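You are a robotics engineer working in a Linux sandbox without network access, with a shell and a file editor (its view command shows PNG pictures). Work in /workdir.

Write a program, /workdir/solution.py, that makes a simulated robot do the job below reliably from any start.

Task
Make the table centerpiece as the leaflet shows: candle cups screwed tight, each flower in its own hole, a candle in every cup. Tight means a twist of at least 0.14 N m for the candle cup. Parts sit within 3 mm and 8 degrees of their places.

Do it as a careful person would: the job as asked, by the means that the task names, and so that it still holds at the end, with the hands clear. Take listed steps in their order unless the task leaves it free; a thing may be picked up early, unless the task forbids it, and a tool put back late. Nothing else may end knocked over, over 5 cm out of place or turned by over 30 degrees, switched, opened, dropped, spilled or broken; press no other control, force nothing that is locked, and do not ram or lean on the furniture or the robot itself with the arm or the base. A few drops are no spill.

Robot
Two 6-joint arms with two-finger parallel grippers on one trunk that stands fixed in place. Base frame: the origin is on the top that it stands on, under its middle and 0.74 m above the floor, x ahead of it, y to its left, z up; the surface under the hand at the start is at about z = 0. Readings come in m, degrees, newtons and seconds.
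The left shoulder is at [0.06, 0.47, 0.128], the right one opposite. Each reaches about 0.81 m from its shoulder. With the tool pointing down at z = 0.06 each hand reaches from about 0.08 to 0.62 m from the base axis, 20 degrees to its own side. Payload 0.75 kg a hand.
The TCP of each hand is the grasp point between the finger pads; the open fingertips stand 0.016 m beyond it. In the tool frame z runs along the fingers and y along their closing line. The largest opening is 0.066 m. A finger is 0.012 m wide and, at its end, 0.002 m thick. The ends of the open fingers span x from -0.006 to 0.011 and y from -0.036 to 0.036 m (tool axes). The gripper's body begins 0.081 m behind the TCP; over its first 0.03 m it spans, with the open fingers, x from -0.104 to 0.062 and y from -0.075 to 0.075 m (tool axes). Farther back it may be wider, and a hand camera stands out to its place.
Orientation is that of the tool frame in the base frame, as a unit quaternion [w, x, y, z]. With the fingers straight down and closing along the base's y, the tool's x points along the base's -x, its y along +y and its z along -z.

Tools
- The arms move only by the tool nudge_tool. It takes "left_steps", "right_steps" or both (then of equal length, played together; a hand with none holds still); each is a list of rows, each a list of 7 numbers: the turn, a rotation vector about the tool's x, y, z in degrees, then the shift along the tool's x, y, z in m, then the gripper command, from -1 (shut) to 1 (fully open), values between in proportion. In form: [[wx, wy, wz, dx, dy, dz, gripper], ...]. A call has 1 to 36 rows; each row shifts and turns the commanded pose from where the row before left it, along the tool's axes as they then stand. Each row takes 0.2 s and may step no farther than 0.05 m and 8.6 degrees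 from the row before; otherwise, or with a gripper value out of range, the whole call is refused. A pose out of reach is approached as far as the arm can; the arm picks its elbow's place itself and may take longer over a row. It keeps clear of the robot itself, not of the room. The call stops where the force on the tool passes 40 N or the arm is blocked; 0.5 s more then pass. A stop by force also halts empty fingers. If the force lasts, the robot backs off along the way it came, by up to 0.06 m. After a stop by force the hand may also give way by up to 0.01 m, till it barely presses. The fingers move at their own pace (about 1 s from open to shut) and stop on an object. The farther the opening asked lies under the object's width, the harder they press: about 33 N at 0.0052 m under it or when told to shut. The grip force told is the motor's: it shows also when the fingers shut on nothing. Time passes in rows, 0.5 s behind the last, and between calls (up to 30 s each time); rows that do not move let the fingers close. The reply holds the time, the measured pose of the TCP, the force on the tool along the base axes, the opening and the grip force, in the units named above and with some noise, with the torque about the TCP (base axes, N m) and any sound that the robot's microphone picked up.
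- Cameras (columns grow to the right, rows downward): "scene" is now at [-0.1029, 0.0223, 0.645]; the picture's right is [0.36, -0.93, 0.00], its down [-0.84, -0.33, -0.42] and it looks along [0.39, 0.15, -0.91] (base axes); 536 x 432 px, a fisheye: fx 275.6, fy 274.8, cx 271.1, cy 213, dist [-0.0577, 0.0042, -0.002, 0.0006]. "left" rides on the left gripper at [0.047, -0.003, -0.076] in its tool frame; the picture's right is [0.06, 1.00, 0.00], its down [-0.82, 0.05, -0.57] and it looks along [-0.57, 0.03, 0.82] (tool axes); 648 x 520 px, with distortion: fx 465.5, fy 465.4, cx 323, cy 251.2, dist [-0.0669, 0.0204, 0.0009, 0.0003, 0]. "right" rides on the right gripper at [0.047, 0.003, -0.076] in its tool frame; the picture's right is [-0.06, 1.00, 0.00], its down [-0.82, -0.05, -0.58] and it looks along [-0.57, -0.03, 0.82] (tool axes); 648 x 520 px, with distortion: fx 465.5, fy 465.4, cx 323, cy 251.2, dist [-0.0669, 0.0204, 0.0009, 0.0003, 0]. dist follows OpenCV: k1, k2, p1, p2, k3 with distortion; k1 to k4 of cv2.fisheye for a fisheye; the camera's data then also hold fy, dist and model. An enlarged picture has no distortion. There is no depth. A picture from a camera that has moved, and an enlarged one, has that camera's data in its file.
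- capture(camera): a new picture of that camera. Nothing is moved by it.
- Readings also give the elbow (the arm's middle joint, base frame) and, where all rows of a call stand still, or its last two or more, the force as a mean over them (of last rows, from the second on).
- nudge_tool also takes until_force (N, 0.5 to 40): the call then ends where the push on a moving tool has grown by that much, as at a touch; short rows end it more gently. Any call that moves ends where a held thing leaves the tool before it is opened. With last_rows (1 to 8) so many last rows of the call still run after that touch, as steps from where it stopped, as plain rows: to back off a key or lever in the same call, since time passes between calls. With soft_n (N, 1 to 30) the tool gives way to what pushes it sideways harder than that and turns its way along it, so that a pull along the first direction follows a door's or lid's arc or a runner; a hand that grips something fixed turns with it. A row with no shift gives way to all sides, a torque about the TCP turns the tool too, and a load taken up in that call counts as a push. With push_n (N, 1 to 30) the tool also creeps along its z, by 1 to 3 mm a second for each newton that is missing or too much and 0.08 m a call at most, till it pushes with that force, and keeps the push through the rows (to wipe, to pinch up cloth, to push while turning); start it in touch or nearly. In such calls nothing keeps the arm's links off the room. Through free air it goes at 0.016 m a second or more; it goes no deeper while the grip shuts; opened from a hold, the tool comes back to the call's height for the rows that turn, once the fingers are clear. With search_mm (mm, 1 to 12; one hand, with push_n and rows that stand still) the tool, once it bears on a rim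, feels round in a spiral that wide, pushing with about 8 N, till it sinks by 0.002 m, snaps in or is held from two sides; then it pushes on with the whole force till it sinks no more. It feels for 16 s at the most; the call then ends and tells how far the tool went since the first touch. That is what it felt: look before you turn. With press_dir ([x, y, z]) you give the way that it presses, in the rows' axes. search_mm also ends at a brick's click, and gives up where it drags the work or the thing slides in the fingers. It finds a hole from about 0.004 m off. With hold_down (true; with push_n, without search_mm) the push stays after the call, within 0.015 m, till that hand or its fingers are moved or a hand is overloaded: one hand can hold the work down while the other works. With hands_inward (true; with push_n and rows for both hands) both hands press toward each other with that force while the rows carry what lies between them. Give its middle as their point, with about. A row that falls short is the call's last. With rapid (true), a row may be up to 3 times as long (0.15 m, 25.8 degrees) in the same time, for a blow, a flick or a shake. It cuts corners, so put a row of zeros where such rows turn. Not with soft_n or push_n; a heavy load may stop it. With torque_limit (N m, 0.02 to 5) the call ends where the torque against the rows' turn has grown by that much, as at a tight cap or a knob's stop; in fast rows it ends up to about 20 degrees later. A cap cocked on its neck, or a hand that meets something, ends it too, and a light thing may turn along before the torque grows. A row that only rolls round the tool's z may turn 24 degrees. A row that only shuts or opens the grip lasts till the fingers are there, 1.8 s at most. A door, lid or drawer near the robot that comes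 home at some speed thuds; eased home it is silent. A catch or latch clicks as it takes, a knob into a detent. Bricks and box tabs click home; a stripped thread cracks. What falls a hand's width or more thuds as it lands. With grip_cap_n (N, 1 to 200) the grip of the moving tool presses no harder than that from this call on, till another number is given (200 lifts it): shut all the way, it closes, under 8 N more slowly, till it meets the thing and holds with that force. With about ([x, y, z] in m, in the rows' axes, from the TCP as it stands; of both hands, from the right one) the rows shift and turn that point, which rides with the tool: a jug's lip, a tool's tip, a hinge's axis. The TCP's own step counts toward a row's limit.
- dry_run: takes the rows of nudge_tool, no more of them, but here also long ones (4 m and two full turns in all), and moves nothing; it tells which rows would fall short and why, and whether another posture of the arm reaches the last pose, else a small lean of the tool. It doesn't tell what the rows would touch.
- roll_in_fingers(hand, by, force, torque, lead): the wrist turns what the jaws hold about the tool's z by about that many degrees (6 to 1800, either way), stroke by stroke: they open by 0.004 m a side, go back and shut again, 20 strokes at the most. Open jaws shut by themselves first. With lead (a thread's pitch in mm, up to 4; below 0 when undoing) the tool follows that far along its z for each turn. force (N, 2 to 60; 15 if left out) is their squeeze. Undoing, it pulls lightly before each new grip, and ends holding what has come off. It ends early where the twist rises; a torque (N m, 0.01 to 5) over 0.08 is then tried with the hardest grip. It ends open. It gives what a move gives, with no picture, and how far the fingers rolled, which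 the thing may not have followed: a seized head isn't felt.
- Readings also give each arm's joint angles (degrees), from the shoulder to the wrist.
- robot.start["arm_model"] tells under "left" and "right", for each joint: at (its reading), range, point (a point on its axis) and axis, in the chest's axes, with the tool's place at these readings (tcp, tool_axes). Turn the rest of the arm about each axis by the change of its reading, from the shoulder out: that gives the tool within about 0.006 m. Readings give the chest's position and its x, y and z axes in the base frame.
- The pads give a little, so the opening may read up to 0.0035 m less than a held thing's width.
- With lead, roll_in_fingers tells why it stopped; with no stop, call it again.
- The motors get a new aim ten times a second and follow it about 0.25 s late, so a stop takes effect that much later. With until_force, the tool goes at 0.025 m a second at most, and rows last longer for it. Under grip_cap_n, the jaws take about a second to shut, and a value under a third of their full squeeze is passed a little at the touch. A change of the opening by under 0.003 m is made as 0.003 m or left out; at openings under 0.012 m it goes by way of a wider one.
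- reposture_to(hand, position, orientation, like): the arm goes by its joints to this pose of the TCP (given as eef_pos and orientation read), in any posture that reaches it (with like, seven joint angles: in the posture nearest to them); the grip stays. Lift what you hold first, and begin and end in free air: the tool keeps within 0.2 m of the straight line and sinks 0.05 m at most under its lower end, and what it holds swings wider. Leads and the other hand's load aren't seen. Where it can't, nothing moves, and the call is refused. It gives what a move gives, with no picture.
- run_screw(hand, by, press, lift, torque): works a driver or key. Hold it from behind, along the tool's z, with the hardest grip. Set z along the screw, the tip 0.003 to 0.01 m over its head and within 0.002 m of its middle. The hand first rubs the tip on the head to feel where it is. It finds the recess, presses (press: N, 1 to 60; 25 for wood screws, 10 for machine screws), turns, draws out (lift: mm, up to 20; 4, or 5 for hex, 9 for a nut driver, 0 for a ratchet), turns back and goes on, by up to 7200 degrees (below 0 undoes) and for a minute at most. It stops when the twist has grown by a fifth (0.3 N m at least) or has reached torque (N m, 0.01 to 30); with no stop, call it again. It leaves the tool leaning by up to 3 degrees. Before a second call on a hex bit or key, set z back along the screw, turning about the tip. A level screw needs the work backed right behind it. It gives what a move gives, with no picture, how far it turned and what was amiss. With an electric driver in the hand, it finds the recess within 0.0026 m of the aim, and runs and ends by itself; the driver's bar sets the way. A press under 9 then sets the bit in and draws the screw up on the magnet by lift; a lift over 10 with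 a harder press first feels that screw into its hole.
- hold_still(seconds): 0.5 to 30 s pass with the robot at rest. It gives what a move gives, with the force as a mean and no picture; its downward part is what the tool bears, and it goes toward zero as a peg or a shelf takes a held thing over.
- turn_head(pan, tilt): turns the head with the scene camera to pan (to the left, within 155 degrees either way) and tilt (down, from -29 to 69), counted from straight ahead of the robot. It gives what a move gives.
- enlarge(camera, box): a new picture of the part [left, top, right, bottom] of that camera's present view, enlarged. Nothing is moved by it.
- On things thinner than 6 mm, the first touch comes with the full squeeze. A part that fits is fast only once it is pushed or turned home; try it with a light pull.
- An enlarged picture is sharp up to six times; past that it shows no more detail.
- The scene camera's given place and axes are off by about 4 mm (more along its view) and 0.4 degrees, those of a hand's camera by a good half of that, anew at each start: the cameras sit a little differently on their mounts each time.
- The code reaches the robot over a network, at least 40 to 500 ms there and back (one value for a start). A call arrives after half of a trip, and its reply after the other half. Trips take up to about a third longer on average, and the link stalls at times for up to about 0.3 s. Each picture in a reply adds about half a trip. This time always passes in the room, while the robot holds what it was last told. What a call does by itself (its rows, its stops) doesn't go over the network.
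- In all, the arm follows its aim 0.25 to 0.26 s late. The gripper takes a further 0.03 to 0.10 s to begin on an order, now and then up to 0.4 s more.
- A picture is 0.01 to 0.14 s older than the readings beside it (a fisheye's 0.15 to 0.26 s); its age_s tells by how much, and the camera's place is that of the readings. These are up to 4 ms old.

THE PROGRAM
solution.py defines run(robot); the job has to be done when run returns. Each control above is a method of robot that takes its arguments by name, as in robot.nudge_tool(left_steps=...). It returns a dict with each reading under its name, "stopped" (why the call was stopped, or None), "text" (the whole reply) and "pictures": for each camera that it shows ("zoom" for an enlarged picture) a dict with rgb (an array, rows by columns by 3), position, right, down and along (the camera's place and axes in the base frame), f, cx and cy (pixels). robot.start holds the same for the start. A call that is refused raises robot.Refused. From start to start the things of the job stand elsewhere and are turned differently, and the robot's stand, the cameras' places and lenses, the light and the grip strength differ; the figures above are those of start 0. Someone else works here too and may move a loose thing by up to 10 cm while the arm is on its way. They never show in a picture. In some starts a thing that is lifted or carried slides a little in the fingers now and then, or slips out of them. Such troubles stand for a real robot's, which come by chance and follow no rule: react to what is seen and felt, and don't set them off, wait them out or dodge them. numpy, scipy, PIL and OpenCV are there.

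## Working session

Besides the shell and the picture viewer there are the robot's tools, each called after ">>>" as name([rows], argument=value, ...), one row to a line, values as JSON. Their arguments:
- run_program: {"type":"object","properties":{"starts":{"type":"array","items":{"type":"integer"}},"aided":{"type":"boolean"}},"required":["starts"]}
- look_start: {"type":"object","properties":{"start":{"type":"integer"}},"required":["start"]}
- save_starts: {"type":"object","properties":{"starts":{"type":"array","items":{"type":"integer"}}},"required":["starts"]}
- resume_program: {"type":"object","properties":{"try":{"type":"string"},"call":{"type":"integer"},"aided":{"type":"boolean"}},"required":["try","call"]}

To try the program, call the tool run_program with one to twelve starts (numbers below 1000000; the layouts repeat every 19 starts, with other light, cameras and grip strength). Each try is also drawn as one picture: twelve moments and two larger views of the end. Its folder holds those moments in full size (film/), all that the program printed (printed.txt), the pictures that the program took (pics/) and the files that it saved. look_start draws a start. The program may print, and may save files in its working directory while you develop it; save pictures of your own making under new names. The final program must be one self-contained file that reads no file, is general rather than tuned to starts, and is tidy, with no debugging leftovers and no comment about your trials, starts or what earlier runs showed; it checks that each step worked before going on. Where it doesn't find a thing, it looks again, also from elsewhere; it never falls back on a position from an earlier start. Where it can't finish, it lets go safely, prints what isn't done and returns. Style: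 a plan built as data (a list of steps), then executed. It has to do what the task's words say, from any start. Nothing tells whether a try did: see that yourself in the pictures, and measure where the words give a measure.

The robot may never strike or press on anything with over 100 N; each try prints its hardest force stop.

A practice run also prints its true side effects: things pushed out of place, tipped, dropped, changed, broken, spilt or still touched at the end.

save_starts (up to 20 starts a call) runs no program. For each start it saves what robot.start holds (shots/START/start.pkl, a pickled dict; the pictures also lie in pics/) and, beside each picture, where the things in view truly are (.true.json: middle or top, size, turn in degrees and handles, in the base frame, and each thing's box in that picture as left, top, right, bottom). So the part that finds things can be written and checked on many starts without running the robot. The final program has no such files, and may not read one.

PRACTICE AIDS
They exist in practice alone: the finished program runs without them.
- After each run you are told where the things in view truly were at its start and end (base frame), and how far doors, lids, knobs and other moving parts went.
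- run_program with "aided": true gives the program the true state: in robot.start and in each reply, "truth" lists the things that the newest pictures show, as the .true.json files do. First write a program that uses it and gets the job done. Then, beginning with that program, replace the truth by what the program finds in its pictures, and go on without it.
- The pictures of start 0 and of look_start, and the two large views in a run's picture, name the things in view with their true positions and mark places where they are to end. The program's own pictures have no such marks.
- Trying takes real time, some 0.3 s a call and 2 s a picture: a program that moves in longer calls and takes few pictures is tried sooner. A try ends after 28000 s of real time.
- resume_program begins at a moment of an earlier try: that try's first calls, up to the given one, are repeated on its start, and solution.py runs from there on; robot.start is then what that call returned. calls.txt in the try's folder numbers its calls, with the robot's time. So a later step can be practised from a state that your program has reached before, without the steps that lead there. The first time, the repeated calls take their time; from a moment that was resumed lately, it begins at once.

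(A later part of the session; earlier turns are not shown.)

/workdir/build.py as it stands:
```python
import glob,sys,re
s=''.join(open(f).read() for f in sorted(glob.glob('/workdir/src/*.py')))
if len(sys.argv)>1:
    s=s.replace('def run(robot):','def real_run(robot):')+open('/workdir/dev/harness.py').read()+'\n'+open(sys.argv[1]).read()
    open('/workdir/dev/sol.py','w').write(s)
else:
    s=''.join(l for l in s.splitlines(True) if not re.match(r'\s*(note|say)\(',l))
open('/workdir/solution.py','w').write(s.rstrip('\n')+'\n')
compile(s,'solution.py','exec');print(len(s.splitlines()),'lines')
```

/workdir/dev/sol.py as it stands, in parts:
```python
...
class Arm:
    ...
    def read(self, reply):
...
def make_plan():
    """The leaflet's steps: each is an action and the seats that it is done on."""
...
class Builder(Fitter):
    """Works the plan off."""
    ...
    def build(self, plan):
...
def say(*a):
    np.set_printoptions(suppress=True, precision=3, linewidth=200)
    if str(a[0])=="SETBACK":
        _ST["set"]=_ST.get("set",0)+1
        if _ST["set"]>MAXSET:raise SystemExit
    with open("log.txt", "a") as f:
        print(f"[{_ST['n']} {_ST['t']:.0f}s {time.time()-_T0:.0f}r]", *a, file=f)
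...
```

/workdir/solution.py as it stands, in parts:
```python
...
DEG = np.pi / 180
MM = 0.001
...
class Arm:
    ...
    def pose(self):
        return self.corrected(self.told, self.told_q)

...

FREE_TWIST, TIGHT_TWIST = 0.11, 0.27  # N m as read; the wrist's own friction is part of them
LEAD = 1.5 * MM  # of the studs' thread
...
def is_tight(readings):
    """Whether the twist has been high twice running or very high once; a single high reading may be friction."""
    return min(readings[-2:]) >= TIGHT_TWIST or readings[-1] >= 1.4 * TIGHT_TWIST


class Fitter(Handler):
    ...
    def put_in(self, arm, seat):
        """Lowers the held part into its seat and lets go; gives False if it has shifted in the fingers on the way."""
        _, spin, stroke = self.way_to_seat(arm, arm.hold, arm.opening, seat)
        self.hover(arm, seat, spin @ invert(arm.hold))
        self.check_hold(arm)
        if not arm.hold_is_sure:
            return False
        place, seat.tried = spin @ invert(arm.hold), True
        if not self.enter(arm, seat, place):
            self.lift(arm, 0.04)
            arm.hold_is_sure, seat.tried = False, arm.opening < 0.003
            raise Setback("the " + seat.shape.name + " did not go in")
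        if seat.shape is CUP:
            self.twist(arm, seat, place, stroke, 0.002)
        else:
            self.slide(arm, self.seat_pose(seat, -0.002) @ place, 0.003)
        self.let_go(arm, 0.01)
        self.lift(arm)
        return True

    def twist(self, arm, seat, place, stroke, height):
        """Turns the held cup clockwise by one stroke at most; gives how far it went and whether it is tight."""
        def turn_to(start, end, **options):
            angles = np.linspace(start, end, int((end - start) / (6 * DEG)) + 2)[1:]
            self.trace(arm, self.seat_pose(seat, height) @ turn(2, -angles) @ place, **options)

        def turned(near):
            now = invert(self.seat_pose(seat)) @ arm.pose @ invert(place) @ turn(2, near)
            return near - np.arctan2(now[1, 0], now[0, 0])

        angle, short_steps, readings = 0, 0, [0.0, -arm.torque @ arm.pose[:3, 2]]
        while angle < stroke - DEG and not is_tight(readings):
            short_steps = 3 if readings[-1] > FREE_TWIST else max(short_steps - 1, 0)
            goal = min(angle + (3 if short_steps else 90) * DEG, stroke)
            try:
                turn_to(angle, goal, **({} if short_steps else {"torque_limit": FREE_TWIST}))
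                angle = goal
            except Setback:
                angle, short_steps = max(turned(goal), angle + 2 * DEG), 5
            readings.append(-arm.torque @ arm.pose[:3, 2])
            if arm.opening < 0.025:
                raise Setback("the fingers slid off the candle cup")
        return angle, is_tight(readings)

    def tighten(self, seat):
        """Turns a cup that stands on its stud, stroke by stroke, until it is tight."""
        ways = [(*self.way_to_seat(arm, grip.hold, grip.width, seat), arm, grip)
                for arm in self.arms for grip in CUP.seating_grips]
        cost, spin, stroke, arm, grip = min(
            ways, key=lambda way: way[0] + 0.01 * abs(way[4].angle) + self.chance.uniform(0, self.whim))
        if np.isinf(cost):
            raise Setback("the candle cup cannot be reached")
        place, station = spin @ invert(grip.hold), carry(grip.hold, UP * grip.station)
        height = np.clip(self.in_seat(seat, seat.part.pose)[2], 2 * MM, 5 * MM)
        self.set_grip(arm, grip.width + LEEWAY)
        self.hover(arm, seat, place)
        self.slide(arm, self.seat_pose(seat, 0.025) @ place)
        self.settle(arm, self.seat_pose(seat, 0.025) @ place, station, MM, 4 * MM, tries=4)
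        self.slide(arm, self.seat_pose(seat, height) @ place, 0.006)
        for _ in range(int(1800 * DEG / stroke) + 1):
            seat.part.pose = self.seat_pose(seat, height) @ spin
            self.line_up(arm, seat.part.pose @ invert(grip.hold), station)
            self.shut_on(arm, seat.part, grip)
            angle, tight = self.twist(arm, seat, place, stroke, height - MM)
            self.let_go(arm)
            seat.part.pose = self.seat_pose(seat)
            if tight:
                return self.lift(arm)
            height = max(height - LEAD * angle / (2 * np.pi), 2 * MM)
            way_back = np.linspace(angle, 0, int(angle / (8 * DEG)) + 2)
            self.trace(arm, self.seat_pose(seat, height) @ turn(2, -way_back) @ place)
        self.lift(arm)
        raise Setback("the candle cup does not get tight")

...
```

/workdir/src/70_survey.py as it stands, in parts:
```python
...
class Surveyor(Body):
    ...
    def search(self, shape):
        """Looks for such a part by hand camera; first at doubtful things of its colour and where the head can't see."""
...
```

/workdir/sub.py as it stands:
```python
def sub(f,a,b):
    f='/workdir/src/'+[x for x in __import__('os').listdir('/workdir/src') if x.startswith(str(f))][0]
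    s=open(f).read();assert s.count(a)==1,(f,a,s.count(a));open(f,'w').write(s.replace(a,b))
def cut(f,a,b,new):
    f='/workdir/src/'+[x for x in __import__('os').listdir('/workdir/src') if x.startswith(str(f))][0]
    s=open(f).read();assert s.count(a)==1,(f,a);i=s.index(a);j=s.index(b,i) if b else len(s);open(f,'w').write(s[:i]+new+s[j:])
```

```bash
cd /workdir; cat src/80_handling.py | sed -n 1,200p
```

```text
# ---------------------------------------------------------------- picking up and passing on

SPINS = turn(2, np.arange(0, 360, 15) * DEG)
APPROACH = 0.06
LEEWAY = 0.016  # how much wider than a part the fingers open round it
PUSH, SWEEP = 0.017, 0.04  # how far a rack or a part is moved to make room for the fingers


def backed(pose, distance=APPROACH):
    return pose @ shift(-UP * distance)


def raised(pose, height):
    return shift(UP * height) @ pose


def reachable(arm, *stages):
    """Joints for the first of these stacks of tool poses, whether the arm can go through them all, and its strain."""
    solved = [arm.solve(stage) for stage in stages]
    q = solved[0][0]
    ok = np.all([fine & (np.abs(other - q).max(-1) < 50 * DEG) for other, fine in solved], 0)
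    return q, ok, np.max([arm.strain(other) for other, _ in solved], 0)


def hands_apart(hold, width, grip):
    """For each spin about the part's axis: a cost for a second hand to take it by that grip (infinite if it can't)."""
    taker = hold @ SPINS @ invert(grip.hold)
    fingers, room = len(hand_balls(0)) - len(PALM_BALLS), []
    for giver_pose, giver_width, taker_pose, taker_width in (
            (np.eye(4), width, taker, grip.width + LEEWAY),
            (np.eye(4), width, backed(taker, 0.02), grip.width + LEEWAY),
            (np.eye(4), width + 0.01, taker, grip.width),
            (backed(np.eye(4), 0.02), width + 0.01, taker, grip.width)):
        gaps = ball_gap(place_balls(taker_pose, hand_balls(taker_width)),
                        place_balls(giver_pose, hand_balls(giver_width)))
        room.append(np.minimum(gaps[:, :fingers].min(1) / 0.008, (gaps[:, fingers:].min(1) - 0.005) / 0.035))
    room = np.min(room, 0)
    return np.where((room > 0.25) & (taker[:, 2, 2] < 0.1), 1 - np.minimum(room, 1), np.inf)


@cache
def pass_costs(shape):
    """What it costs to pass the part from each of its grips to each other."""
    return 1 + np.array([[hands_apart(a.hold, a.width, b).min() for b in shape.grips] for a in shape.grips])


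class Handler(Surveyor):
    """Picks parts up, measures them in the fingers, passes them from hand to hand and lays them down."""

    def ways_to_take(self, arm, thing):
        """Ways to pick the part up as it lies: cost, index of the grip, the tool's pose and its opening."""
        ways = []
        for index, grip in enumerate(thing.shape.grips):
            poses = thing.pose @ SPINS @ invert(grip.hold)
            q, ok, strain = reachable(arm, poses, backed(poses), raised(poses, 0.05))
            ok &= poses[:, 2, 2] < -0.55
            effort = (strain + 1.5 * (1 + poses[:, 2, 2]) + 3 * poses[:, 2, 1] ** 2 + 0.03 * np.abs(q[:, 5]))[ok]
            for opening, risk in ((grip.width + LEEWAY, 0), (grip.width + 0.007, 1)) if ok.any() else ():
                balls = place_balls(poses[ok], hand_balls(opening))
                short = np.maximum(MM - (balls[..., 2] - balls[..., 3]).min(1), 0)  # keeps the fingertips off the table
                ends = raised(poses[ok], short[:, None])
                stages = [arm.solve(backed(ends, back))[0] for back in (0, 0.02, APPROACH)]
                gap = np.min([self.clearance(arm, stage, opening, without=[thing], floor=-0.003, alone=True)
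                              for stage in stages], 0)
                fits = (gap > -0.004) & (short < 0.004)
                costs = effort + risk + 2 * np.clip(1 - gap / 0.007, 0, None) ** 2 + 200 * short
                ways += [(cost, index, pose, opening) for cost, pose in zip(costs[fits], ends[fits])]
        return ways

    def ways_to_push(self, block, thing):
        """Ways to push the block away from the part with shut fingers: cost, arm, the tool's first pose, the push."""
        pose, half = block
        beside = carry(invert(pose), thing.middle)[:2]
        axis = np.argmax(np.abs(beside) - half[:2])
        wall = pose @ turn(2, (axis + 2 * (beside[axis] < 0)) * np.pi / 2)
        y, lean, sway, spin = mesh(np.linspace(-1, 1, 13) * (half[1 - axis] - 0.012), DEG * np.array([0, 12]),
                                   DEG * np.array([-25, 0, 25]), np.arange(4) * np.pi / 2)
        tips = np.stack([0 * y + half[axis] + 0.016, y, 0 * y + half[2] - 0.014], 1)
        poses = backed(wall @ shift(tips) @ turn(1, lean) @ turn(0, np.pi + sway) @ turn(2, spin), 0.016)
        push = shift(-wall[:3, 0] * (0.01 + PUSH))
        behind = carry(wall, [(-half[axis] - PUSH / 2, spot * (half[1 - axis] - 0.004), 0.016)
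                              for spot in np.linspace(-1, 1, 9)])
        crowding = 100 * max(PUSH / 2 - self.room.gaps(np.pad(behind, ((0, 0), (0, 1)))).min(), 0)
        effort = (crowding + 2 * (half[1] != FLOWER_RACK[1]) + np.abs(sway)
                  + 20 * np.abs(y - carry(invert(wall), thing.middle)[1] / 2))
        ways = []
        for arm in self.arms:
            _, ok, strain = reachable(arm, poses, backed(poses), push @ poses)
            gap = np.min([self.clearance(arm, arm.solve(stage)[0], 0, alone=True)
                          for stage in (poses, backed(poses), raised(push @ poses, 0.02))], 0)
            costs = effort + strain - 100 * np.minimum(gap, 0.008)
            ways += [(costs[index], arm, poses[index], push) for index in np.flatnonzero(ok & (gap > 0.003))]
        return ways

    def ways_to_sweep(self, thing):
        """Ways to sweep a part that lies on the table into the open with shut fingers, told like the ways to push."""
        balls, arm = thing.balls(), self.nearest_arm(thing)
        heading, lean, back, ball = mesh(np.arange(0, 360, 15) * DEG, DEG * np.array([0, 10, 20, 30]),
                                         MM * np.array([10, 13, 16, 20, 25, 32, 40]), np.arange(len(balls)))
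        heading += np.arctan2(*(balls[ball, :3] - arm.shoulder).T[1::-1])
        ahead = turn(2, heading)[:, :3, 0]
        tips = balls[ball, :3] * [1, 1, 0] + UP * 0.005 - back[:, None] * ahead
        poses = backed(shift(tips) @ turn(2, heading) @ turn(1, np.pi + lean), 0.016)
        pushes = shift(ahead * (back[:, None] - balls[ball, 3:] - 0.006 + SWEEP))
        swept = [place_balls(shift(way * ahead), balls) for way in (0, SWEEP / 2, SWEEP)]
        before, halfway, after = (np.minimum(self.room.gaps(stage, [thing], -1).min(1), 0.08) for stage in swept)
        _, ok, strain = reachable(arm, poses, backed(poses), pushes @ poses)
        ok &= (halfway >= before) & (after > before + 0.01) & (self.room.ground(thing.middle[None]) == 0)
        if not ok.any():
            return []
        gap = np.full(len(ok), -1.0)
        stages = ((poses, ()), (backed(poses, 0.008), ()), (backed(poses), ()), (pushes @ poses, [thing]))
        gap[ok] = np.min([self.clearance(arm, arm.solve(stage[ok])[0], 0, without=without, alone=True)
                          for stage, without in stages], 0)
        costs = (5 + strain + 3 * lean + 30 * length(balls[ball, :3] - thing.middle) + 20 * back
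                 - 60 * (after - before) - 300 * np.minimum(gap, 0.004))
        return [(costs[index], arm, poses[index], pushes[index]) for index in np.flatnonzero(gap > -0.004)]

    def make_room(self, thing):
        """Eases what the part lies against away from it, twice at the most, or else the part; gives whether it did."""
        ways = [(*way, block[0][:3, 3]) for block in self.room.blocks()
                if box_gap(*block, thing.balls()).min() < 0.015
                and sum(length(block[0][:3, 3] - place) < 0.05 for place in self.pushed) < 2
                for way in self.ways_to_push(block, thing)]
        ways += [(*way, thing.middle) for way in self.ways_to_sweep(thing)]
        if not ways:
            return False
        _, arm, pose, push, place = min(ways, key=lambda way: way[0])
        say("push", place, push[:3, 3], arm.side, pose[:3, 3], "cost", _)
        self.park(self.other(arm))
        self.set_grip(arm, 0.003)
        self.go(arm, arm.solve(backed(pose))[0])
        self.close_in(arm, pose, UP * 0.016)
        self.pushed.append(place)
        self.slide(arm, push @ pose, 0.003)
        self.slide(arm, raised(shift(0.7 * push[:3, 3]) @ pose, 0.02), 0.005)
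        self.lift(arm, 0.04)
        return True

    def shut_on(self, arm, thing, grip):
        """Shuts the fingers and makes sure that the part is between them."""
        hold, opening = invert(arm.pose) @ thing.pose, arm.opening
        self.set_grip(arm, 0, thing.shape.squeeze)
        say("shut", arm.side, thing.shape.name, grip.station, grip.angle, "w", arm.opening, "off", (carry(hold, UP * grip.station) - carry(grip.hold, UP * grip.station)) * 1e3)
        if not max(grip.width - 0.011, 0.003) < arm.opening < grip.width + 0.006:
            self.set_grip(arm, opening)
            raise Setback("the fingers missed the " + thing.shape.name)
        if not thing.holder:
            hold = invert(arm.pose) @ thing.pose
            hold = shift([0, -carry(hold, UP * grip.station)[1], 0]) @ hold
        arm.held, arm.hold_is_sure, thing.holder = thing, False, arm
        arm.hold = hold @ turn(2, np.arctan2(-hold[1, 0], hold[1, 1]))

    def let_go(self, arm, extra=LEEWAY):
        thing = arm.held
        self.send(arm, [arm.resting_aim()])
        if thing.holder is arm:
            thing.pose, thing.holder = arm.pose @ arm.hold, None
        arm.held = arm.hold = None
        self.set_grip(arm, arm.opening + extra)
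        self.reset_aim(arm)

    def lift(self, arm, height=APPROACH):
        self.slide(arm, raised(arm.pose, height), 0.008)

    def line_up(self, arm, pose, point):
        """Gets the open fingers exactly round a part."""
        self.settle(arm, pose, point, 1.2 * MM, 1.5 * MM, pose[:3, 2], tries=5)
        if length(carry(arm.pose, point) - carry(pose, point)) > 4 * MM:
            raise Setback("the fingers did not get round the part")
        if length(arm.force) > 16:
            self.slide(arm, backed(arm.pose, 1.5 * MM))

    def close_in(self, arm, pose, point):
        """Brings the open fingers from before a part round it."""
        self.slide(arm, backed(pose, 0.028))
        self.settle(arm, backed(pose, 0.028), point, MM, 4 * MM, pose[:3, 2], tries=4)
        self.slide(arm, pose, 0.007)
        self.line_up(arm, pose, point)

    def pick_up(self, arm, thing, grip, pose, opening):
        self.park(self.other(arm))
        self.set_grip(arm, opening)
        self.go(arm, arm.solve(backed(pose))[0])
        last = self.picture(arm, carry(thing.pose, corners(thing.shape.middle, [0.03, 0.03, 0.045])))
        floor = self.room.ground(thing.middle[None])[0] - 0.002
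        alone, quality = fit_part(thing.shape, thing.pose, [last], [2 * MM] * 3, [0.03] * 3, floor=floor)
        say("hover", round(quality, 2), round(thing.quality, 2), (carry(alone, thing.shape.middle) - thing.middle) * 1e3)
        note("fit", pose=alone, shape=thing.shape.name, pics=[last.n])
        if quality < 0.3 or length(carry(alone, thing.shape.middle) - thing.middle) > 4 * MM:
            raise Setback("the " + thing.shape.name + " has been moved")
        self.close_in(arm, pose, carry(grip.hold, UP * grip.station))
        self.shut_on(arm, thing, grip)
        self.lift(arm, 0.055)

    def held_picture(self, arm, eye):
        """A picture of what the arm holds by that camera, told in the tool's axes."""
        box = carry(arm.pose @ arm.hold, arm.held.shape.points[::9]) + corners(0, 0.014)[:, None]
```

```bash
cd /workdir; cat > dev/exp16.py <<'E'
LIMIT=5000
MAXSET=2
def main(robot):
    b=Builder(robot);plan=make_plan()[:1]
    tw=b.twist
    def twist(arm,seat,place,stroke,height):
        r=tw(arm,seat,place,stroke,height)
        say("stroke",r,b.peek(arm,seat))
        return r
    b.twist=twist
    b.build(plan)
    print([s.name for _,S in plan for s in S if not s.done])
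E
python3 build.py dev/exp16.py
```

```text
2329 lines
```

>>> run_program(starts=[203,26,37], aided=true)

```text
start 203: the program ran to its end; ended at 1355 s after 860 calls; force stops 0; side effects: none; picture: runs/045_start203/film.png
truly, at the start (base frame, m): moss planter middle [0.36, -0.023, 0.028], turned -3.0 degrees; rose pick middle [0.168, 0.333, 0.013], turned -167.0 degrees; marigold pick middle [0.413, -0.459, 0.019], turned 62.0 degrees; hydrangea pick middle [0.323, 0.155, 0.02], turned 63.0 degrees; marigold pick middle [0.424, 0.147, 0.019], turned 81.0 degrees; rose pick middle [0.275, -0.448, 0.012], turned -65.0 degrees; rose pick middle [0.438, 0.381, 0.013], turned -51.0 degrees; hydrangea pick middle [0.432, -0.29, 0.02], turned 65.0 degrees; marigold pick middle [0.196, 0.124, 0.019], turned 164.0 degrees; hydrangea pick middle [0.188, -0.335, 0.02], turned -1.0 degrees; rose pick middle [0.101, -0.261, 0.013], turned 56.0 degrees; taper candle middle [0.504, 0.233, 0.071], turned -87.0 degrees; taper candle middle [0.507, 0.174, 0.071], turned -87.0 degrees; taper candle middle [0.511, 0.114, 0.071], turned -87.0 degrees; candle cup middle [0.514, -0.278, 0.02], turned 97.0 degrees; candle cup middle [0.494, -0.378, 0.02], turned -98.0 degrees
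truly, at the end (base frame, m): moss planter middle [0.36, -0.025, 0.028], turned -3.0 degrees; rose pick middle [0.168, 0.333, 0.013], turned -167.0 degrees; marigold pick middle [0.413, -0.459, 0.019], turned 62.0 degrees; hydrangea pick middle [0.323, 0.155, 0.02], turned 63.0 degrees; marigold pick middle [0.424, 0.147, 0.019], turned 81.0 degrees; rose pick middle [0.275, -0.448, 0.012], turned -65.0 degrees; rose pick middle [0.438, 0.381, 0.013], turned -51.0 degrees; hydrangea pick middle [0.432, -0.29, 0.02], turned 65.0 degrees; marigold pick middle [0.196, 0.124, 0.019], turned 164.0 degrees; hydrangea pick middle [0.188, -0.335, 0.02], turned -1.0 degrees; rose pick middle [0.101, -0.261, 0.013], turned 56.0 degrees; taper candle middle [0.504, 0.233, 0.071], turned -87.0 degrees; taper candle middle [0.507, 0.174, 0.071], turned -87.0 degrees; taper candle middle [0.511, 0.114, 0.071], turned -87.0 degrees; candle cup middle [0.36, -0.025, 0.066], turned -116.0 degrees; candle cup middle [0.462, -0.029, 0.066], turned 22.0 degrees
Setback: the candle cup does not get tight
[]

start 26: the program ran to its end; ended at 771 s after 420 calls; force stops 0; side effects: none; picture: runs/045_start26/film.png
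truly, at the start (base frame, m): moss planter middle [0.348, -0.028, 0.028], turned -2.0 degrees; rose pick middle [0.296, 0.518, 0.013], turned -168.0 degrees; marigold pick middle [0.461, -0.231, 0.019], turned -85.0 degrees; hydrangea pick middle [0.408, 0.109, 0.02], turned -100.0 degrees; marigold pick middle [0.266, 0.17, 0.019], turned 40.0 degrees; rose pick middle [0.077, -0.079, 0.013], turned 107.0 degrees; rose pick middle [0.144, 0.19, 0.013], turned 82.0 degrees; hydrangea pick middle [0.195, -0.189, 0.019], turned 61.0 degrees; marigold pick middle [0.521, 0.281, 0.019], turned 20.0 degrees; hydrangea pick middle [0.139, -0.303, 0.02], turned 142.0 degrees; rose pick middle [0.334, -0.487, 0.034], turned 131.0 degrees; taper candle middle [0.447, 0.408, 0.071], turned -93.0 degrees; taper candle middle [0.445, 0.348, 0.071], turned -93.0 degrees; taper candle middle [0.442, 0.288, 0.071], turned -93.0 degrees; candle cup middle [0.42, -0.365, 0.02], turned -164.0 degrees; candle cup middle [0.582, -0.379, 0.02], turned 172.0 degrees
truly, at the end (base frame, m): moss planter middle [0.348, -0.027, 0.028], turned -2.0 degrees; rose pick middle [0.296, 0.518, 0.013], turned -168.0 degrees; marigold pick middle [0.461, -0.231, 0.019], turned -85.0 degrees; hydrangea pick middle [0.408, 0.109, 0.02], turned -100.0 degrees; marigold pick middle [0.266, 0.17, 0.019], turned 40.0 degrees; rose pick middle [0.077, -0.079, 0.013], turned 107.0 degrees; rose pick middle [0.144, 0.19, 0.013], turned 82.0 degrees; hydrangea pick middle [0.195, -0.189, 0.019], turned 61.0 degrees; marigold pick middle [0.521, 0.281, 0.019], turned 20.0 degrees; hydrangea pick middle [0.139, -0.303, 0.02], turned 142.0 degrees; rose pick middle [0.334, -0.487, 0.034], turned 131.0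 degrees; taper candle middle [0.447, 0.408, 0.071], turned -93.0 degrees; taper candle middle [0.445, 0.348, 0.071], turned -93.0 degrees; taper candle middle [0.442, 0.288, 0.071], turned -93.0 degrees; candle cup middle [0.348, -0.027, 0.066], turned 14.0 degrees; candle cup middle [0.45, -0.031, 0.066], turned -85.0 degrees
[]

start 37: the program ran to its end; ended at 959 s after 429 calls; force stops 0; side effects: none; picture: runs/045_start37/film.png
truly, at the start (base frame, m): moss planter middle [0.287, 0.044, 0.028], turned -16.0 degrees; rose pick middle [0.448, 0.304, 0.013], turned 167.0 degrees; marigold pick middle [0.335, -0.163, 0.019], turned 44.0 degrees; hydrangea pick middle [0.15, 0.209, 0.02], turned -108.0 degrees; marigold pick middle [0.216, 0.486, 0.019], turned 18.0 degrees; rose pick middle [0.032, -0.219, 0.013], turned 34.0 degrees; rose pick middle [0.4, 0.521, 0.013], turned 47.0 degrees; hydrangea pick middle [0.378, -0.319, 0.02], turned -137.0 degrees; marigold pick middle [0.175, 0.253, 0.018], turned -5.0 degrees; hydrangea pick middle [0.382, -0.418, 0.02], turned -137.0 degrees; rose pick middle [0.286, -0.471, 0.034], turned -26.0 degrees; taper candle middle [0.369, 0.371, 0.071], turned -92.0 degrees; taper candle middle [0.367, 0.311, 0.071], turned -92.0 degrees; taper candle middle [0.365, 0.251, 0.071], turned -92.0 degrees; candle cup middle [0.519, -0.397, 0.02], turned 133.0 degrees; candle cup middle [0.419, -0.168, 0.02], turned -52.0 degrees
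truly, at the end (base frame, m): moss planter middle [0.287, 0.045, 0.028], turned -16.0 degrees; rose pick middle [0.448, 0.304, 0.013], turned 167.0 degrees; marigold pick middle [0.335, -0.163, 0.019], turned 44.0 degrees; hydrangea pick middle [0.15, 0.209, 0.02], turned -108.0 degrees; marigold pick middle [0.216, 0.486, 0.019], turned 18.0 degrees; rose pick middle [0.032, -0.219, 0.013], turned 34.0 degrees; rose pick middle [0.4, 0.521, 0.013], turned 47.0 degrees; hydrangea pick middle [0.378, -0.319, 0.02], turned -137.0 degrees; marigold pick middle [0.175, 0.253, 0.018], turned -5.0 degrees; hydrangea pick middle [0.382, -0.418, 0.02], turned -137.0 degrees; rose pick middle [0.286, -0.471, 0.034], turned -26.0 degrees; taper candle middle [0.369, 0.371, 0.071], turned -92.0 degrees; taper candle middle [0.367, 0.311, 0.071], turned -92.0 degrees; taper candle middle [0.365, 0.251, 0.071], turned -92.0 degrees; candle cup middle [0.287, 0.045, 0.066], turned -124.0 degrees; candle cup middle [0.189, 0.073, 0.066], turned 37.0 degrees
[]
```

```bash
cd /workdir; python3 - <<'E'
import re
for s in (203,26,37):
    print('##',s)
    L=open(f'runs/045_start{s}/log.txt').read().split('\n')
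    cur=[];n=0
    for l in L:
        l=re.sub(r'\s+',' ',l)
        if '=====' in l or 'tighten' in l or 'SETBACK' in l or 'sits' in l: print(l[:130]); n+= '=====' in l
        m=re.search(r'twist (\S+) tz (\S+) \[\s*(\S+)\s+(\S+)\s+(\S+?)\s*\] (\S+)',l)
        if m: cur.append('%s:%d'%(m[1],100*float(m[2]))); z=m.groups()[2:]
        if 'stroke' in l:
            y=re.search(r'\(\((\S+), (\S+), (\S+)\)',l)
            if s==203 and n==3 or s!=203 and n==3: print('   ',' '.join(cur[-9:]),z[2:],y.groups() if y else '')
            cur=[]
E
```

```text
## 203
[56 129s 116r] ===== screw on candle cup stud 1
[108 223s 218r] sits stud 1 2 q 0.89 [-0.7 -0.3 2.7] TRUTH d[-257.9 259.2 48.7] tilt 0/0.2
[108 223s 218r] tighten right 0 300
[177 363s 365r] sits stud 1 2 q 0.98 [-0.8 -0.4 0.2] TRUTH d[-257.6 257.3 46.2] tilt 0/0.2
[177 363s 365r] ===== screw on candle cup stud 2
[222 448s 457r] sits stud 2 2 q 0.98 [-0.6 -0.5 2.7] TRUTH d[-1.4 -2. -0.3] tilt 0/0.2
[222 448s 457r] tighten right 0 285
[278 571s 588r] sits stud 2 2 q 0.98 [-0.1 -0.3 0.1] TRUTH d[-1.4 -1.3 0.1] tilt 0/0.3
[278 571s 588r] ===== screw on candle cup stud 3
    90:-8 120:8 ('2.2', '0.0286') ('-90.0', '0', '0.05')
[333 659s 678r] sits stud 3 2 q 0.92 [-0.5 -0.1 3.4] TRUTH d[-1.3 -2.4 -0.6] tilt 0/0.1
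[333 659s 678r] tighten right 30 120
    90:2 120:-3 ('3.1', '0.0297') ('150.0', '0', '0.049')
    90:-6 120:1 ('2.6', '0.0294') ('29.0', '0', '0.049')
    90:0 120:-1 ('1.9', '0.0286') ('-90.0', '0', '0.048')
    90:2 120:5 ('1.6', '0.0286') ('163.0', '0', '0.048')
    90:-3 120:-2 ('1.5', '0.0291') ('47.0', '0', '0.048')
    90:0 120:1 ('1.5', '0.0297') ('-73.0', '0', '0.047')
    90:4 120:-7 ('1.4', '0.0286') ('163.0', '0', '0.047')
    90:-5 120:-2 ('1.2', '0.0286') ('52.0', '0', '0.046')
    89:20 92:15 95:14 98:18 101:8 104:11 107:7 119:7 120:31 ('0.6', '0.0286') ('22.0', '0', '0.046')
    91:15 94:19 97:19 100:19 103:10 106:9 109:-1 119:0 120:28 ('0.3', '0.0286') ('22.0', '0', '0.046')
    94:21 97:18 100:11 103:11 106:11 109:2 112:3 118:-13 120:28 ('0.4', '0.0286') ('22.0', '0', '0.046')
    95:22 98:19 101:8 104:14 107:4 110:-1 113:2 118:-17 120:28 ('-0.1', '0.0286') ('22.0', '0', '0.046')
    95:18 98:14 101:12 104:13 107:1 110:1 113:3 118:-10 120:37 ('-0.5', '0.0286') ('22.0', '0', '0.046')
    95:23 98:21 101:15 104:19 107:6 110:0 113:0 118:-6 120:34 ('0.2', '0.0286') ('22.0', '0', '0.046')
    95:21 98:16 101:15 104:14 107:5 110:-2 113:-1 118:-12 120:27 ('0.3', '0.0286') ('22.0', '0', '0.046')
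    88:26 91:18 94:21 97:20 100:8 103:10 106:2 119:0 120:28 ('0.6', '0.0286') ('22.0', '0', '0.046')
[733 1196s 1306r] SETBACK the candle cup does not get tight
[739 1205s 1312r] sits stud 3 2 q 0.99 [-0.2 0.1 -0.3] TRUTH d[-1.5 -2.3 -0.3] tilt 0/0.2
[739 1205s 1312r] tighten right 30 120
    95:20 98:14 101:10 104:11 107:9 110:-8 113:1 118:-11 120:28 ('1.2', '0.0286') ('22.0', '0', '0.046')
    92:14 95:13 98:14 101:14 104:5 107:6 110:-1 119:-8 120:33 ('-0.1', '0.0286') ('22.0', '0', '0.046')
    22:21 25:9 28:15 31:8 34:2 37:-9 46:-3 49:30 52:31 ('1.', '0.0291') ('22.0', '0', '0.046')
[859 1350s 1469r] sits stud 3 2 q 0.98 [-0.3 -0.2 -0.3] TRUTH d[-1.3 -2.7 -0.3] tilt 0/0.1
## 26
[57 115s 108r] ===== screw on candle cup stud 1
[100 192s 192r] sits stud 1 2 q 0.96 [0.3 0.1 1.8] TRUTH d[-174. 342.7 47.8] tilt 0/0.5
[100 192s 192r] tighten right 0 300
[160 320s 330r] sits stud 1 2 q 0.99 [-0.1 0.2 -0.8] TRUTH d[-174.7 342.7 45.2] tilt 0/0.4
[160 320s 330r] ===== screw on candle cup stud 2
[228 416s 437r] sits stud 2 2 q 0.97 [0. 0.1 2.7] TRUTH d[-0.4 1.2 -0.3] tilt 0/0.1
[228 416s 437r] tighten right 0 285
[281 534s 568r] sits stud 2 2 q 0.99 [-0. -0.2 0. ] TRUTH d[-0.3 1. 0. ] tilt 0/0.2
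[281 534s 568r] ===== screw on candle cup stud 3
    90:0 120:-4 ('3.1', '0.0284') ('161.0', '0', '0.05')
[323 600s 635r] sits stud 3 2 q 0.98 [-0.3 -0.2 3. ] TRUTH d[-0.5 1.4 -1. ] tilt 0/0.2
[323 600s 635r] tighten right 30 120
    3:0 6:-11 9:-7 99:4 120:-9 ('2.6', '0.0295') ('42.0', '0', '0.049')
    90:-6 120:-3 ('1.8', '0.0293') ('-78.0', '0', '0.049')
    90:-1 120:-4 ('1.6', '0.0284') ('162.0', '0', '0.048')
    90:-2 120:0 ('1.5', '0.0295') ('42.0', '0', '0.048')
    90:6 120:8 ('1.6', '0.029') ('-80.0', '0', '0.048')
    90:-1 120:-5 ('1.4', '0.0284') ('162.0', '0', '0.047')
    90:-4 120:0 ('1.6', '0.0293') ('44.0', '0', '0.047')
    90:2 120:15 ('1.5', '0.0295') ('-76.0', '0', '0.046')
    3:-20 6:6 9:22 12:60 ('1.9', '0.0286') ('-85.0', '0', '0.046')
[419 765s 832r] sits stud 3 2 q 0.98 [-0.6 -0.1 -0.3] TRUTH d[-0.6 1.4 -0.3] tilt 0/0.3
## 37
[53 111s 106r] ===== screw on candle cup stud 1
[98 210s 201r] sits stud 1 2 q 0.83 [-0.3 0.2 3. ] TRUTH d[ 1.7 1.7 -1. ] tilt 0/0.2
[98 210s 201r] tighten left 0 300
[185 406s 403r] sits stud 1 2 q 0.99 [-0.2 -0. -0.4] TRUTH d[ 1.9 1.2 -0.4] tilt 0/0.3
[185 406s 403r] ===== screw on candle cup stud 2
[232 499s 495r] sits stud 2 2 q 0.85 [-0.5 0.1 3. ] TRUTH d[ 2.2 2.5 -1. ] tilt 0/0.1
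[232 499s 495r] tighten left -15 315
[296 661s 667r] sits stud 2 2 q 0.98 [-0.7 0.2 0.2] TRUTH d[2. 1.6 0.2] tilt 0/0.0
[296 661s 667r] ===== screw on candle cup stud 3
    3:-4 6:-12 9:-6 45:3 ('3.6', '0.0282') ('-124.0', '0', '0.046')
[340 746s 756r] sits stud 3 2 q 0.89 [-0.3 0.1 3.5] TRUTH d[100.5 -25.5 3.5] tilt 0/0.1
[340 746s 756r] tighten left 15 135
    90:-3 135:-3 ('3.4', '0.0282') ('-124.0', '0', '0.046')
    90:-1 135:4 ('2.7', '0.0288') ('-124.0', '0', '0.046')
    90:2 135:6 ('1.8', '0.0292') ('-124.0', '0', '0.046')
    90:1 135:-8 ('1.5', '0.0296') ('-124.0', '0', '0.046')
    90:0 135:-3 ('1.4', '0.0284') ('-124.0', '0', '0.046')
    90:6 135:2 ('1.4', '0.0288') ('-124.0', '0', '0.046')
    90:-5 135:3 ('1.5', '0.0296') ('-124.0', '0', '0.046')
    90:17 93:28 96:19 99:28 102:49 ('1.8', '0.0284') ('-124.0', '0', '0.046')
[428 952s 965r] sits stud 3 2 q 0.98 [-0.4 0.2 -0.5] TRUTH d[100.7 -25.7 -0.5] tilt 0/0.4
```

```bash
cd /workdir; python3 - <<'E'
import re
for s in (203,):
    print('##',s)
    L=open(f'runs/045_start{s}/log.txt').read().split('\n')
    cur=[];n=0;k=0
    for l in L:
        l=re.sub(r'\s+',' ',l)
        if '=====' in l: n+=1;k=0;print(l)
        if 'STOPPED' in l: cur.append('S')
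        m=re.search(r'twist (\S+) tz (\S+) \[\s*(\S+)\s+(\S+)\s+(\S+?)\s*\] (\S+)',l)
        if m: cur.append('%s:%d'%(m[1],100*float(m[2]))); z=m.groups()[2:]
        if 'stroke' in l:
            k+=1
            y=re.search(r'\(\((\S+), (\S+), (\S+)\)',l)
            if n<3 and k>3 or n==3 and 9<k<13 or n==3 and k>17: print('   ',' '.join(cur),y.groups()[0] if y else '')
            cur=[]
E
python3 - <<'E'
import pickle,numpy as np,sys
sys.path.insert(0,'/workdir/dev')
import importlib.util
L=open('/workdir/runs/045_start203/log.txt').read().split('\n')
print([l for l in L if 'STOPPED' in l][-3:])
print([l for l in L if 'shut' in l][-3:])
E
grep -n "def trace" -A22 src/60_motion.py; grep -n "def set_grip" -A16 src/60_motion.py;  grep -n "def send" -A30 src/60_motion.py
```

```text
## 203
[56 129s 116r] ===== screw on candle cup stud 1
    90:4 180:3 S 204:-17 207:23 210:26 213:27 216:28 219:27 222:31 225:25 228:26 231:21 234:23 237:6 240:15 243:17 246:25 249:33 252:37 97.0
[177 363s 365r] ===== screw on candle cup stud 2
    90:5 180:2 S 226:-22 229:23 232:26 235:24 238:28 241:27 -116.0
[278 571s 588r] ===== screw on candle cup stud 3
    S 14:-6 17:6 20:-2 23:-5 26:0 S 46:-2 49:28 52:24 55:21 58:8 61:15 64:18 67:5 70:10 73:-8 S 83:1 86:19 89:20 92:15 95:14 98:18 101:8 104:11 107:7 S 119:7 120:31 22.0
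    S 10:1 13:25 16:24 19:23 22:21 25:23 28:8 31:9 34:6 S 47:2 50:17 53:19 56:17 59:15 62:17 65:9 68:11 71:-6 S 82:0 85:22 88:18 91:15 94:19 97:19 100:19 103:10 106:9 109:-1 S 119:0 120:28 22.0
    S 10:5 13:38 16:24 19:18 22:22 25:11 28:8 31:7 34:-1 S 48:2 51:12 54:5 57:16 60:14 63:12 66:14 69:3 72:9 75:-2 S 82:0 85:33 88:25 91:21 94:21 97:18 100:11 103:11 106:11 109:2 112:3 S 118:-13 120:28 22.0
    S 10:1 13:32 16:15 19:19 22:21 25:14 28:8 31:9 34:6 S 47:3 50:17 53:14 56:15 59:19 62:14 65:16 68:8 71:7 74:-1 S 83:-1 86:24 89:23 92:20 95:20 98:14 101:10 104:11 107:9 110:-8 113:1 S 118:-11 120:28 22.0
    S 10:-1 13:25 16:23 19:16 22:18 25:17 28:11 31:6 34:4 37:-1 S 46:10 49:27 52:25 55:18 58:18 61:7 64:18 67:6 70:7 73:-5 S 83:3 86:27 89:15 92:14 95:13 98:14 101:14 104:5 107:6 110:-1 S 119:-8 120:33 22.0
    S 10:2 13:33 16:18 19:18 22:21 25:9 28:15 31:8 34:2 37:-9 S 46:-3 49:30 52:31 22.0
['[825 1307s 1426r] STOPPED row 4 (right hand): the torque grew by the amount asked', '[834 1320s 1439r] STOPPED row 3 (right hand): the torque grew by the amount asked', '[845 1332s 1453r] STOPPED row 3 (right hand): the torque grew by the amount asked']
['[749 1222s 1324r] shut right candle cup 0.031 30 w 0.0294 off [ 0.183  0.322 -0.833]', '[791 1271s 1381r] shut right candle cup 0.031 30 w 0.0294 off [0.556 0.137 0.31 ]', '[833 1319s 1437r] shut right candle cup 0.031 30 w 0.0294 off [-0.237  0.344  0.194]']
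264:    def trace(self, arm, poses, **options):
265-        """Moves the tool through poses that lie close together."""
266-        path = np.unwrap([arm.q, *arm.solve(poses)[0]], axis=0)
267-        if np.abs(np.diff(path, axis=0)).max() > 30 * DEG:
268-            raise Setback("the " + arm.side + " arm cannot follow that line")
269-        self.follow(arm, path[1:], **options)
270-
271-    def slide(self, arm, pose, step=0.012):
272-        """Moves the tool along a straight line to a pose close by."""
273-        move = to_vector(invert(arm.pose) @ pose)
274-        count = int(max(length(move[3:]) / step, length(move[:3]) / (6 * DEG))) + 1
275-        self.trace(arm, arm.pose @ from_vector(move * np.arange(1, count + 1)[:, None] / count))
276-
277-    def settle(self, arm, pose, point=(0, 0, 0), across=0.9 * MM, lengthwise=1.5 * MM, axis=UP, tries=8):
278-        """Brings a point of the tool exactly to where it lies in that pose; gives whether it got there."""
279-        weights = np.eye(3) / across + np.outer(axis, axis) * (1 / lengthwise - 1 / across)
280-        for attempt in range(tries + 1):
281-            miss, tilt = carry(pose, point) - carry(arm.pose, point), to_vector(pose @ invert(arm.pose))[:3]
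282-            if length(weights @ miss) < 1 and length(tilt) < 2.2 * DEG:
283-                return True
284-            if length(arm.force) > 22:
285-                break
286-            if attempt < tries:
194:    def set_grip(self, arm, opening, force=200):
195-        arm.grip = float(np.clip(2 * opening / FULL_OPENING - 1, -1, 1))
196-        self.send(arm, [arm.aim], grip_cap_n=force)
197-
198-    def clearance(self, arm, q, opening=None, load=None, without=(), floor=0.0, alone=False):
199-        """The arm's least gap to the room and (unless alone) to the other arm as it stands.
200-
201-        The robot guards its own body with a margin, by the joints' readings and as if the fingers were wide open.
202-        """
203-        other = self.other(arm)
204-        extra = None if alone else other.balls(other.q)
205-        fingers = place_balls(arm.tool(q - arm.offset), hand_balls(FULL_OPENING)[:-len(PALM_BALLS)])
206-        return np.minimum(self.room.gaps(arm.balls(q, opening, load), without, floor, extra).min(-1),
207-                          self.room.post_gaps(fingers).min(-1) - 0.004)
208-
209-    def leg(self, arm, start, end, step=0.04):
210-        """Joints along a straight line between two postures, a row apart."""
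153:    def send(self, arm, aims, **options):
154-        """Commands these poses one after the other; gives why the robot stopped, if it did."""
155-        rows, last = [], arm.aim
156-        for aim in aims:
157-            step = to_vector(invert(last) @ aim)
158-            count = int(max(length(step[:3]) / (8.5 * DEG), length(step[3:]) / 0.049)) + 1
159-            for part in last @ from_vector(step * np.arange(1, count + 1)[:, None] / count):
160-                step = to_vector(invert(last) @ part)
161-                rows.append(([*(step[:3] / DEG).tolist(), *step[3:].tolist(), arm.grip], part))
162-                last = part
163-        for first in range(0, len(rows), 36):
164-            chunk = rows[first:first + 36]
165-            reply = self.call("nudge_tool", **{arm.side + "_steps": [row for row, _ in chunk]}, **options)
166-            arm.aim = chunk[-1][1]
167-            miss = to_vector(invert(arm.told) @ arm.aim)
168-            if reply["stopped"] or length(miss[:3]) > 12 * DEG or length(miss[3:]) > 0.07:
169-                arm.aim, arm.aim_known = arm.told, False
170-                return reply["stopped"] or "the arm fell short of its aim"
171-        return None
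172-
173-    def follow(self, arm, path, far=False, fine=False, **options):
174-        """Takes the joints along the path, leading each by the lag of its friction."""
175-        if not arm.aim_known:
176-            self.reset_aim(arm)
177-        steps = np.diff(path, axis=0, prepend=arm.q[None])
178-        leads, lead, heading, run = [], arm.lag(), np.zeros(6), np.zeros(6)
179-        for q, step in zip(path, steps):
180-            new = np.where(np.abs(step) > 0.01 * DEG, np.sign(step), heading)
181-            run, heading = np.where(new == heading, run, 0) + np.abs(step), new
182-            edge = arm.expected_lag(q, heading * (1 if far else SURE_PLAY))
183-            lead = np.where((heading * (edge - lead) > 0) | (run > 4 * DEG), edge, lead)
```

```bash
cd /workdir; cat > dev/t71.py <<'E'
import glob,re,sys,collections
early=collections.Counter();late=collections.Counter();allfree=[]
for d in sorted(sum([glob.glob('/workdir/runs/0%s_*'%r) for r in sys.argv[1:]],[])):
    L=open(d+'/log.txt').read().split('\n')
    cups=[];cur=None
    for l in L:
        if '=====' in l:
            cur=[] if 'screw on' in l else None
            if cur is not None:cups.append(cur)
        m=re.search(r'twist (\S+) tz (\S+) ',l)
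        if m and cur is not None:cur.append([float(x) for x in m.groups()])
    for c in cups:
        if not c:continue
        base=0;T=[]
        for a,b in zip(c,c[1:]+[[-1]]):
            T.append((base+a[0],a[1]))
            if b[0]<=a[0]:base+=a[0]
        end=min(T[-1][0],1090)
        if end<1000: print('short',d,end);continue
        e=[(t,r) for t,r in T if t<end-50]
        allfree+=[r for t,r in e]
        k=sum(r>=.2 for t,r in e);early[k]+=1
        if k:print(d[-14:],[(t,r) for t,r in e if r>=.2])
        late[sum(r>=.2 for t,r in T if t>=end-50)]+=1
import numpy as np
print(early,late,len(allfree),np.mean(allfree),np.std(allfree),np.percentile(allfree,[1,5,50,95,99]))
E
python3 dev/t71.py 37 41 42 43 45
```

```text
ns/042_start42 [(540.0, 0.2)]
Counter({0: 126, 1: 1}) Counter({1: 33, 2: 26, 4: 21, 3: 18, 5: 16, 6: 9, 7: 2, 13: 1, 80: 1}) 1982 0.03158425832492432 0.03930029687470347 [-0.09 -0.04  0.04  0.08  0.11]
```

```bash
cd /workdir; python3 - <<'E'
from sub import *
sub(85,'FREE_TWIST, TIGHT_TWIST = 0.11, 0.27  #','FREE_TWIST, FIRM_TWIST, TIGHT_TWIST = 0.11, 0.2, 0.27  #')
sub(85,'''    """Whether the twist has been high twice running or very high once; a single high reading may be friction."""
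    return min(readings[-2:]) >= TIGHT_TWIST or readings[-1] >= 1.4 * TIGHT_TWIST
''','''    """Whether the twist has been very high once, high twice running, or firm often (the fingers slip on the cup)."""
    return (readings[-1] >= 1.4 * TIGHT_TWIST or min(readings[-2:]) >= TIGHT_TWIST
            or sum(reading >= FIRM_TWIST for reading in readings) >= 10)
''')
sub(85,'self.twist(arm, seat, place, stroke, 0.002)','self.twist(arm, seat, place, stroke, 0.002, [])')
sub(85,'''    def twist(self, arm, seat, place, stroke, height):
        """Turns the held cup clockwise by one stroke at most; gives how far it went and whether it is tight."""
''','''    def twist(self, arm, seat, place, stroke, height, readings):
        """Turns the held cup clockwise by one stroke at most, adding to the twist's readings; gives how far it went."""
''')
sub(85,'''        angle, short_steps, readings = 0, 0, [0.0, -arm.torque @ arm.pose[:3, 2]]
''','''        angle, short_steps = 0, 0
        readings += [0.0, -arm.torque @ arm.pose[:3, 2]]
''')
sub(85,'        return angle, is_tight(readings)\n','        return angle\n')
sub(85,'''        for _ in range(int(1800 * DEG / stroke) + 1):
''','''        readings = []
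        for _ in range(int(1800 * DEG / stroke) + 1):
''')
sub(85,'angle, tight = self.twist(arm, seat, place, stroke, height - MM)','angle = self.twist(arm, seat, place, stroke, height - MM, readings)')
sub(85,'            if tight:\n','            if is_tight(readings):\n')
E
sed -i 's/def twist(arm,seat,place,stroke,height):/def twist(arm,seat,place,stroke,height,readings):/; s/r=tw(arm,seat,place,stroke,height)/r=tw(arm,seat,place,stroke,height,readings)/' dev/exp16.py
python3 build.py && python3 dev/lint.py; diff dev/final_v1.py solution.py; python3 build.py dev/exp16.py
```

```text
2211 lines
once: []
attr never read: set()
long []
1828c1828
< FREE_TWIST, TIGHT_TWIST = 0.11, 0.27  # N m as read; the wrist's own friction is part of them
---
> FREE_TWIST, FIRM_TWIST, TIGHT_TWIST = 0.11, 0.2, 0.27  # N m as read; the wrist's own friction is part of them
1854,1855c1854,1856
<     """Whether the twist has been high twice running or very high once; a single high reading may be friction."""
<     return min(readings[-2:]) >= TIGHT_TWIST or readings[-1] >= 1.4 * TIGHT_TWIST
---
>     """Whether the twist has been very high once, high twice running, or firm often (the fingers slip on the cup)."""
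>     return (readings[-1] >= 1.4 * TIGHT_TWIST or min(readings[-2:]) >= TIGHT_TWIST
>             or sum(reading >= FIRM_TWIST for reading in readings) >= 10)
2019c2020
<             self.twist(arm, seat, place, stroke, 0.002)
---
>             self.twist(arm, seat, place, stroke, 0.002, [])
2026,2027c2027,2028
<     def twist(self, arm, seat, place, stroke, height):
<         """Turns the held cup clockwise by one stroke at most; gives how far it went and whether it is tight."""
---
>     def twist(self, arm, seat, place, stroke, height, readings):
>         """Turns the held cup clockwise by one stroke at most, adding to the twist's readings; gives how far it went."""
2036c2037,2038
<         angle, short_steps, readings = 0, 0, [0.0, -arm.torque @ arm.pose[:3, 2]]
---
>         angle, short_steps = 0, 0
>         readings += [0.0, -arm.torque @ arm.pose[:3, 2]]
2048c2050
<         return angle, is_tight(readings)
---
>         return angle
2064a2067
>         readings = []
2069c2072
<             angle, tight = self.twist(arm, seat, place, stroke, height - MM)
---
>             angle = self.twist(arm, seat, place, stroke, height - MM, readings)
2072c2075
<             if tight:
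---
>             if is_tight(readings):
2332 lines
```

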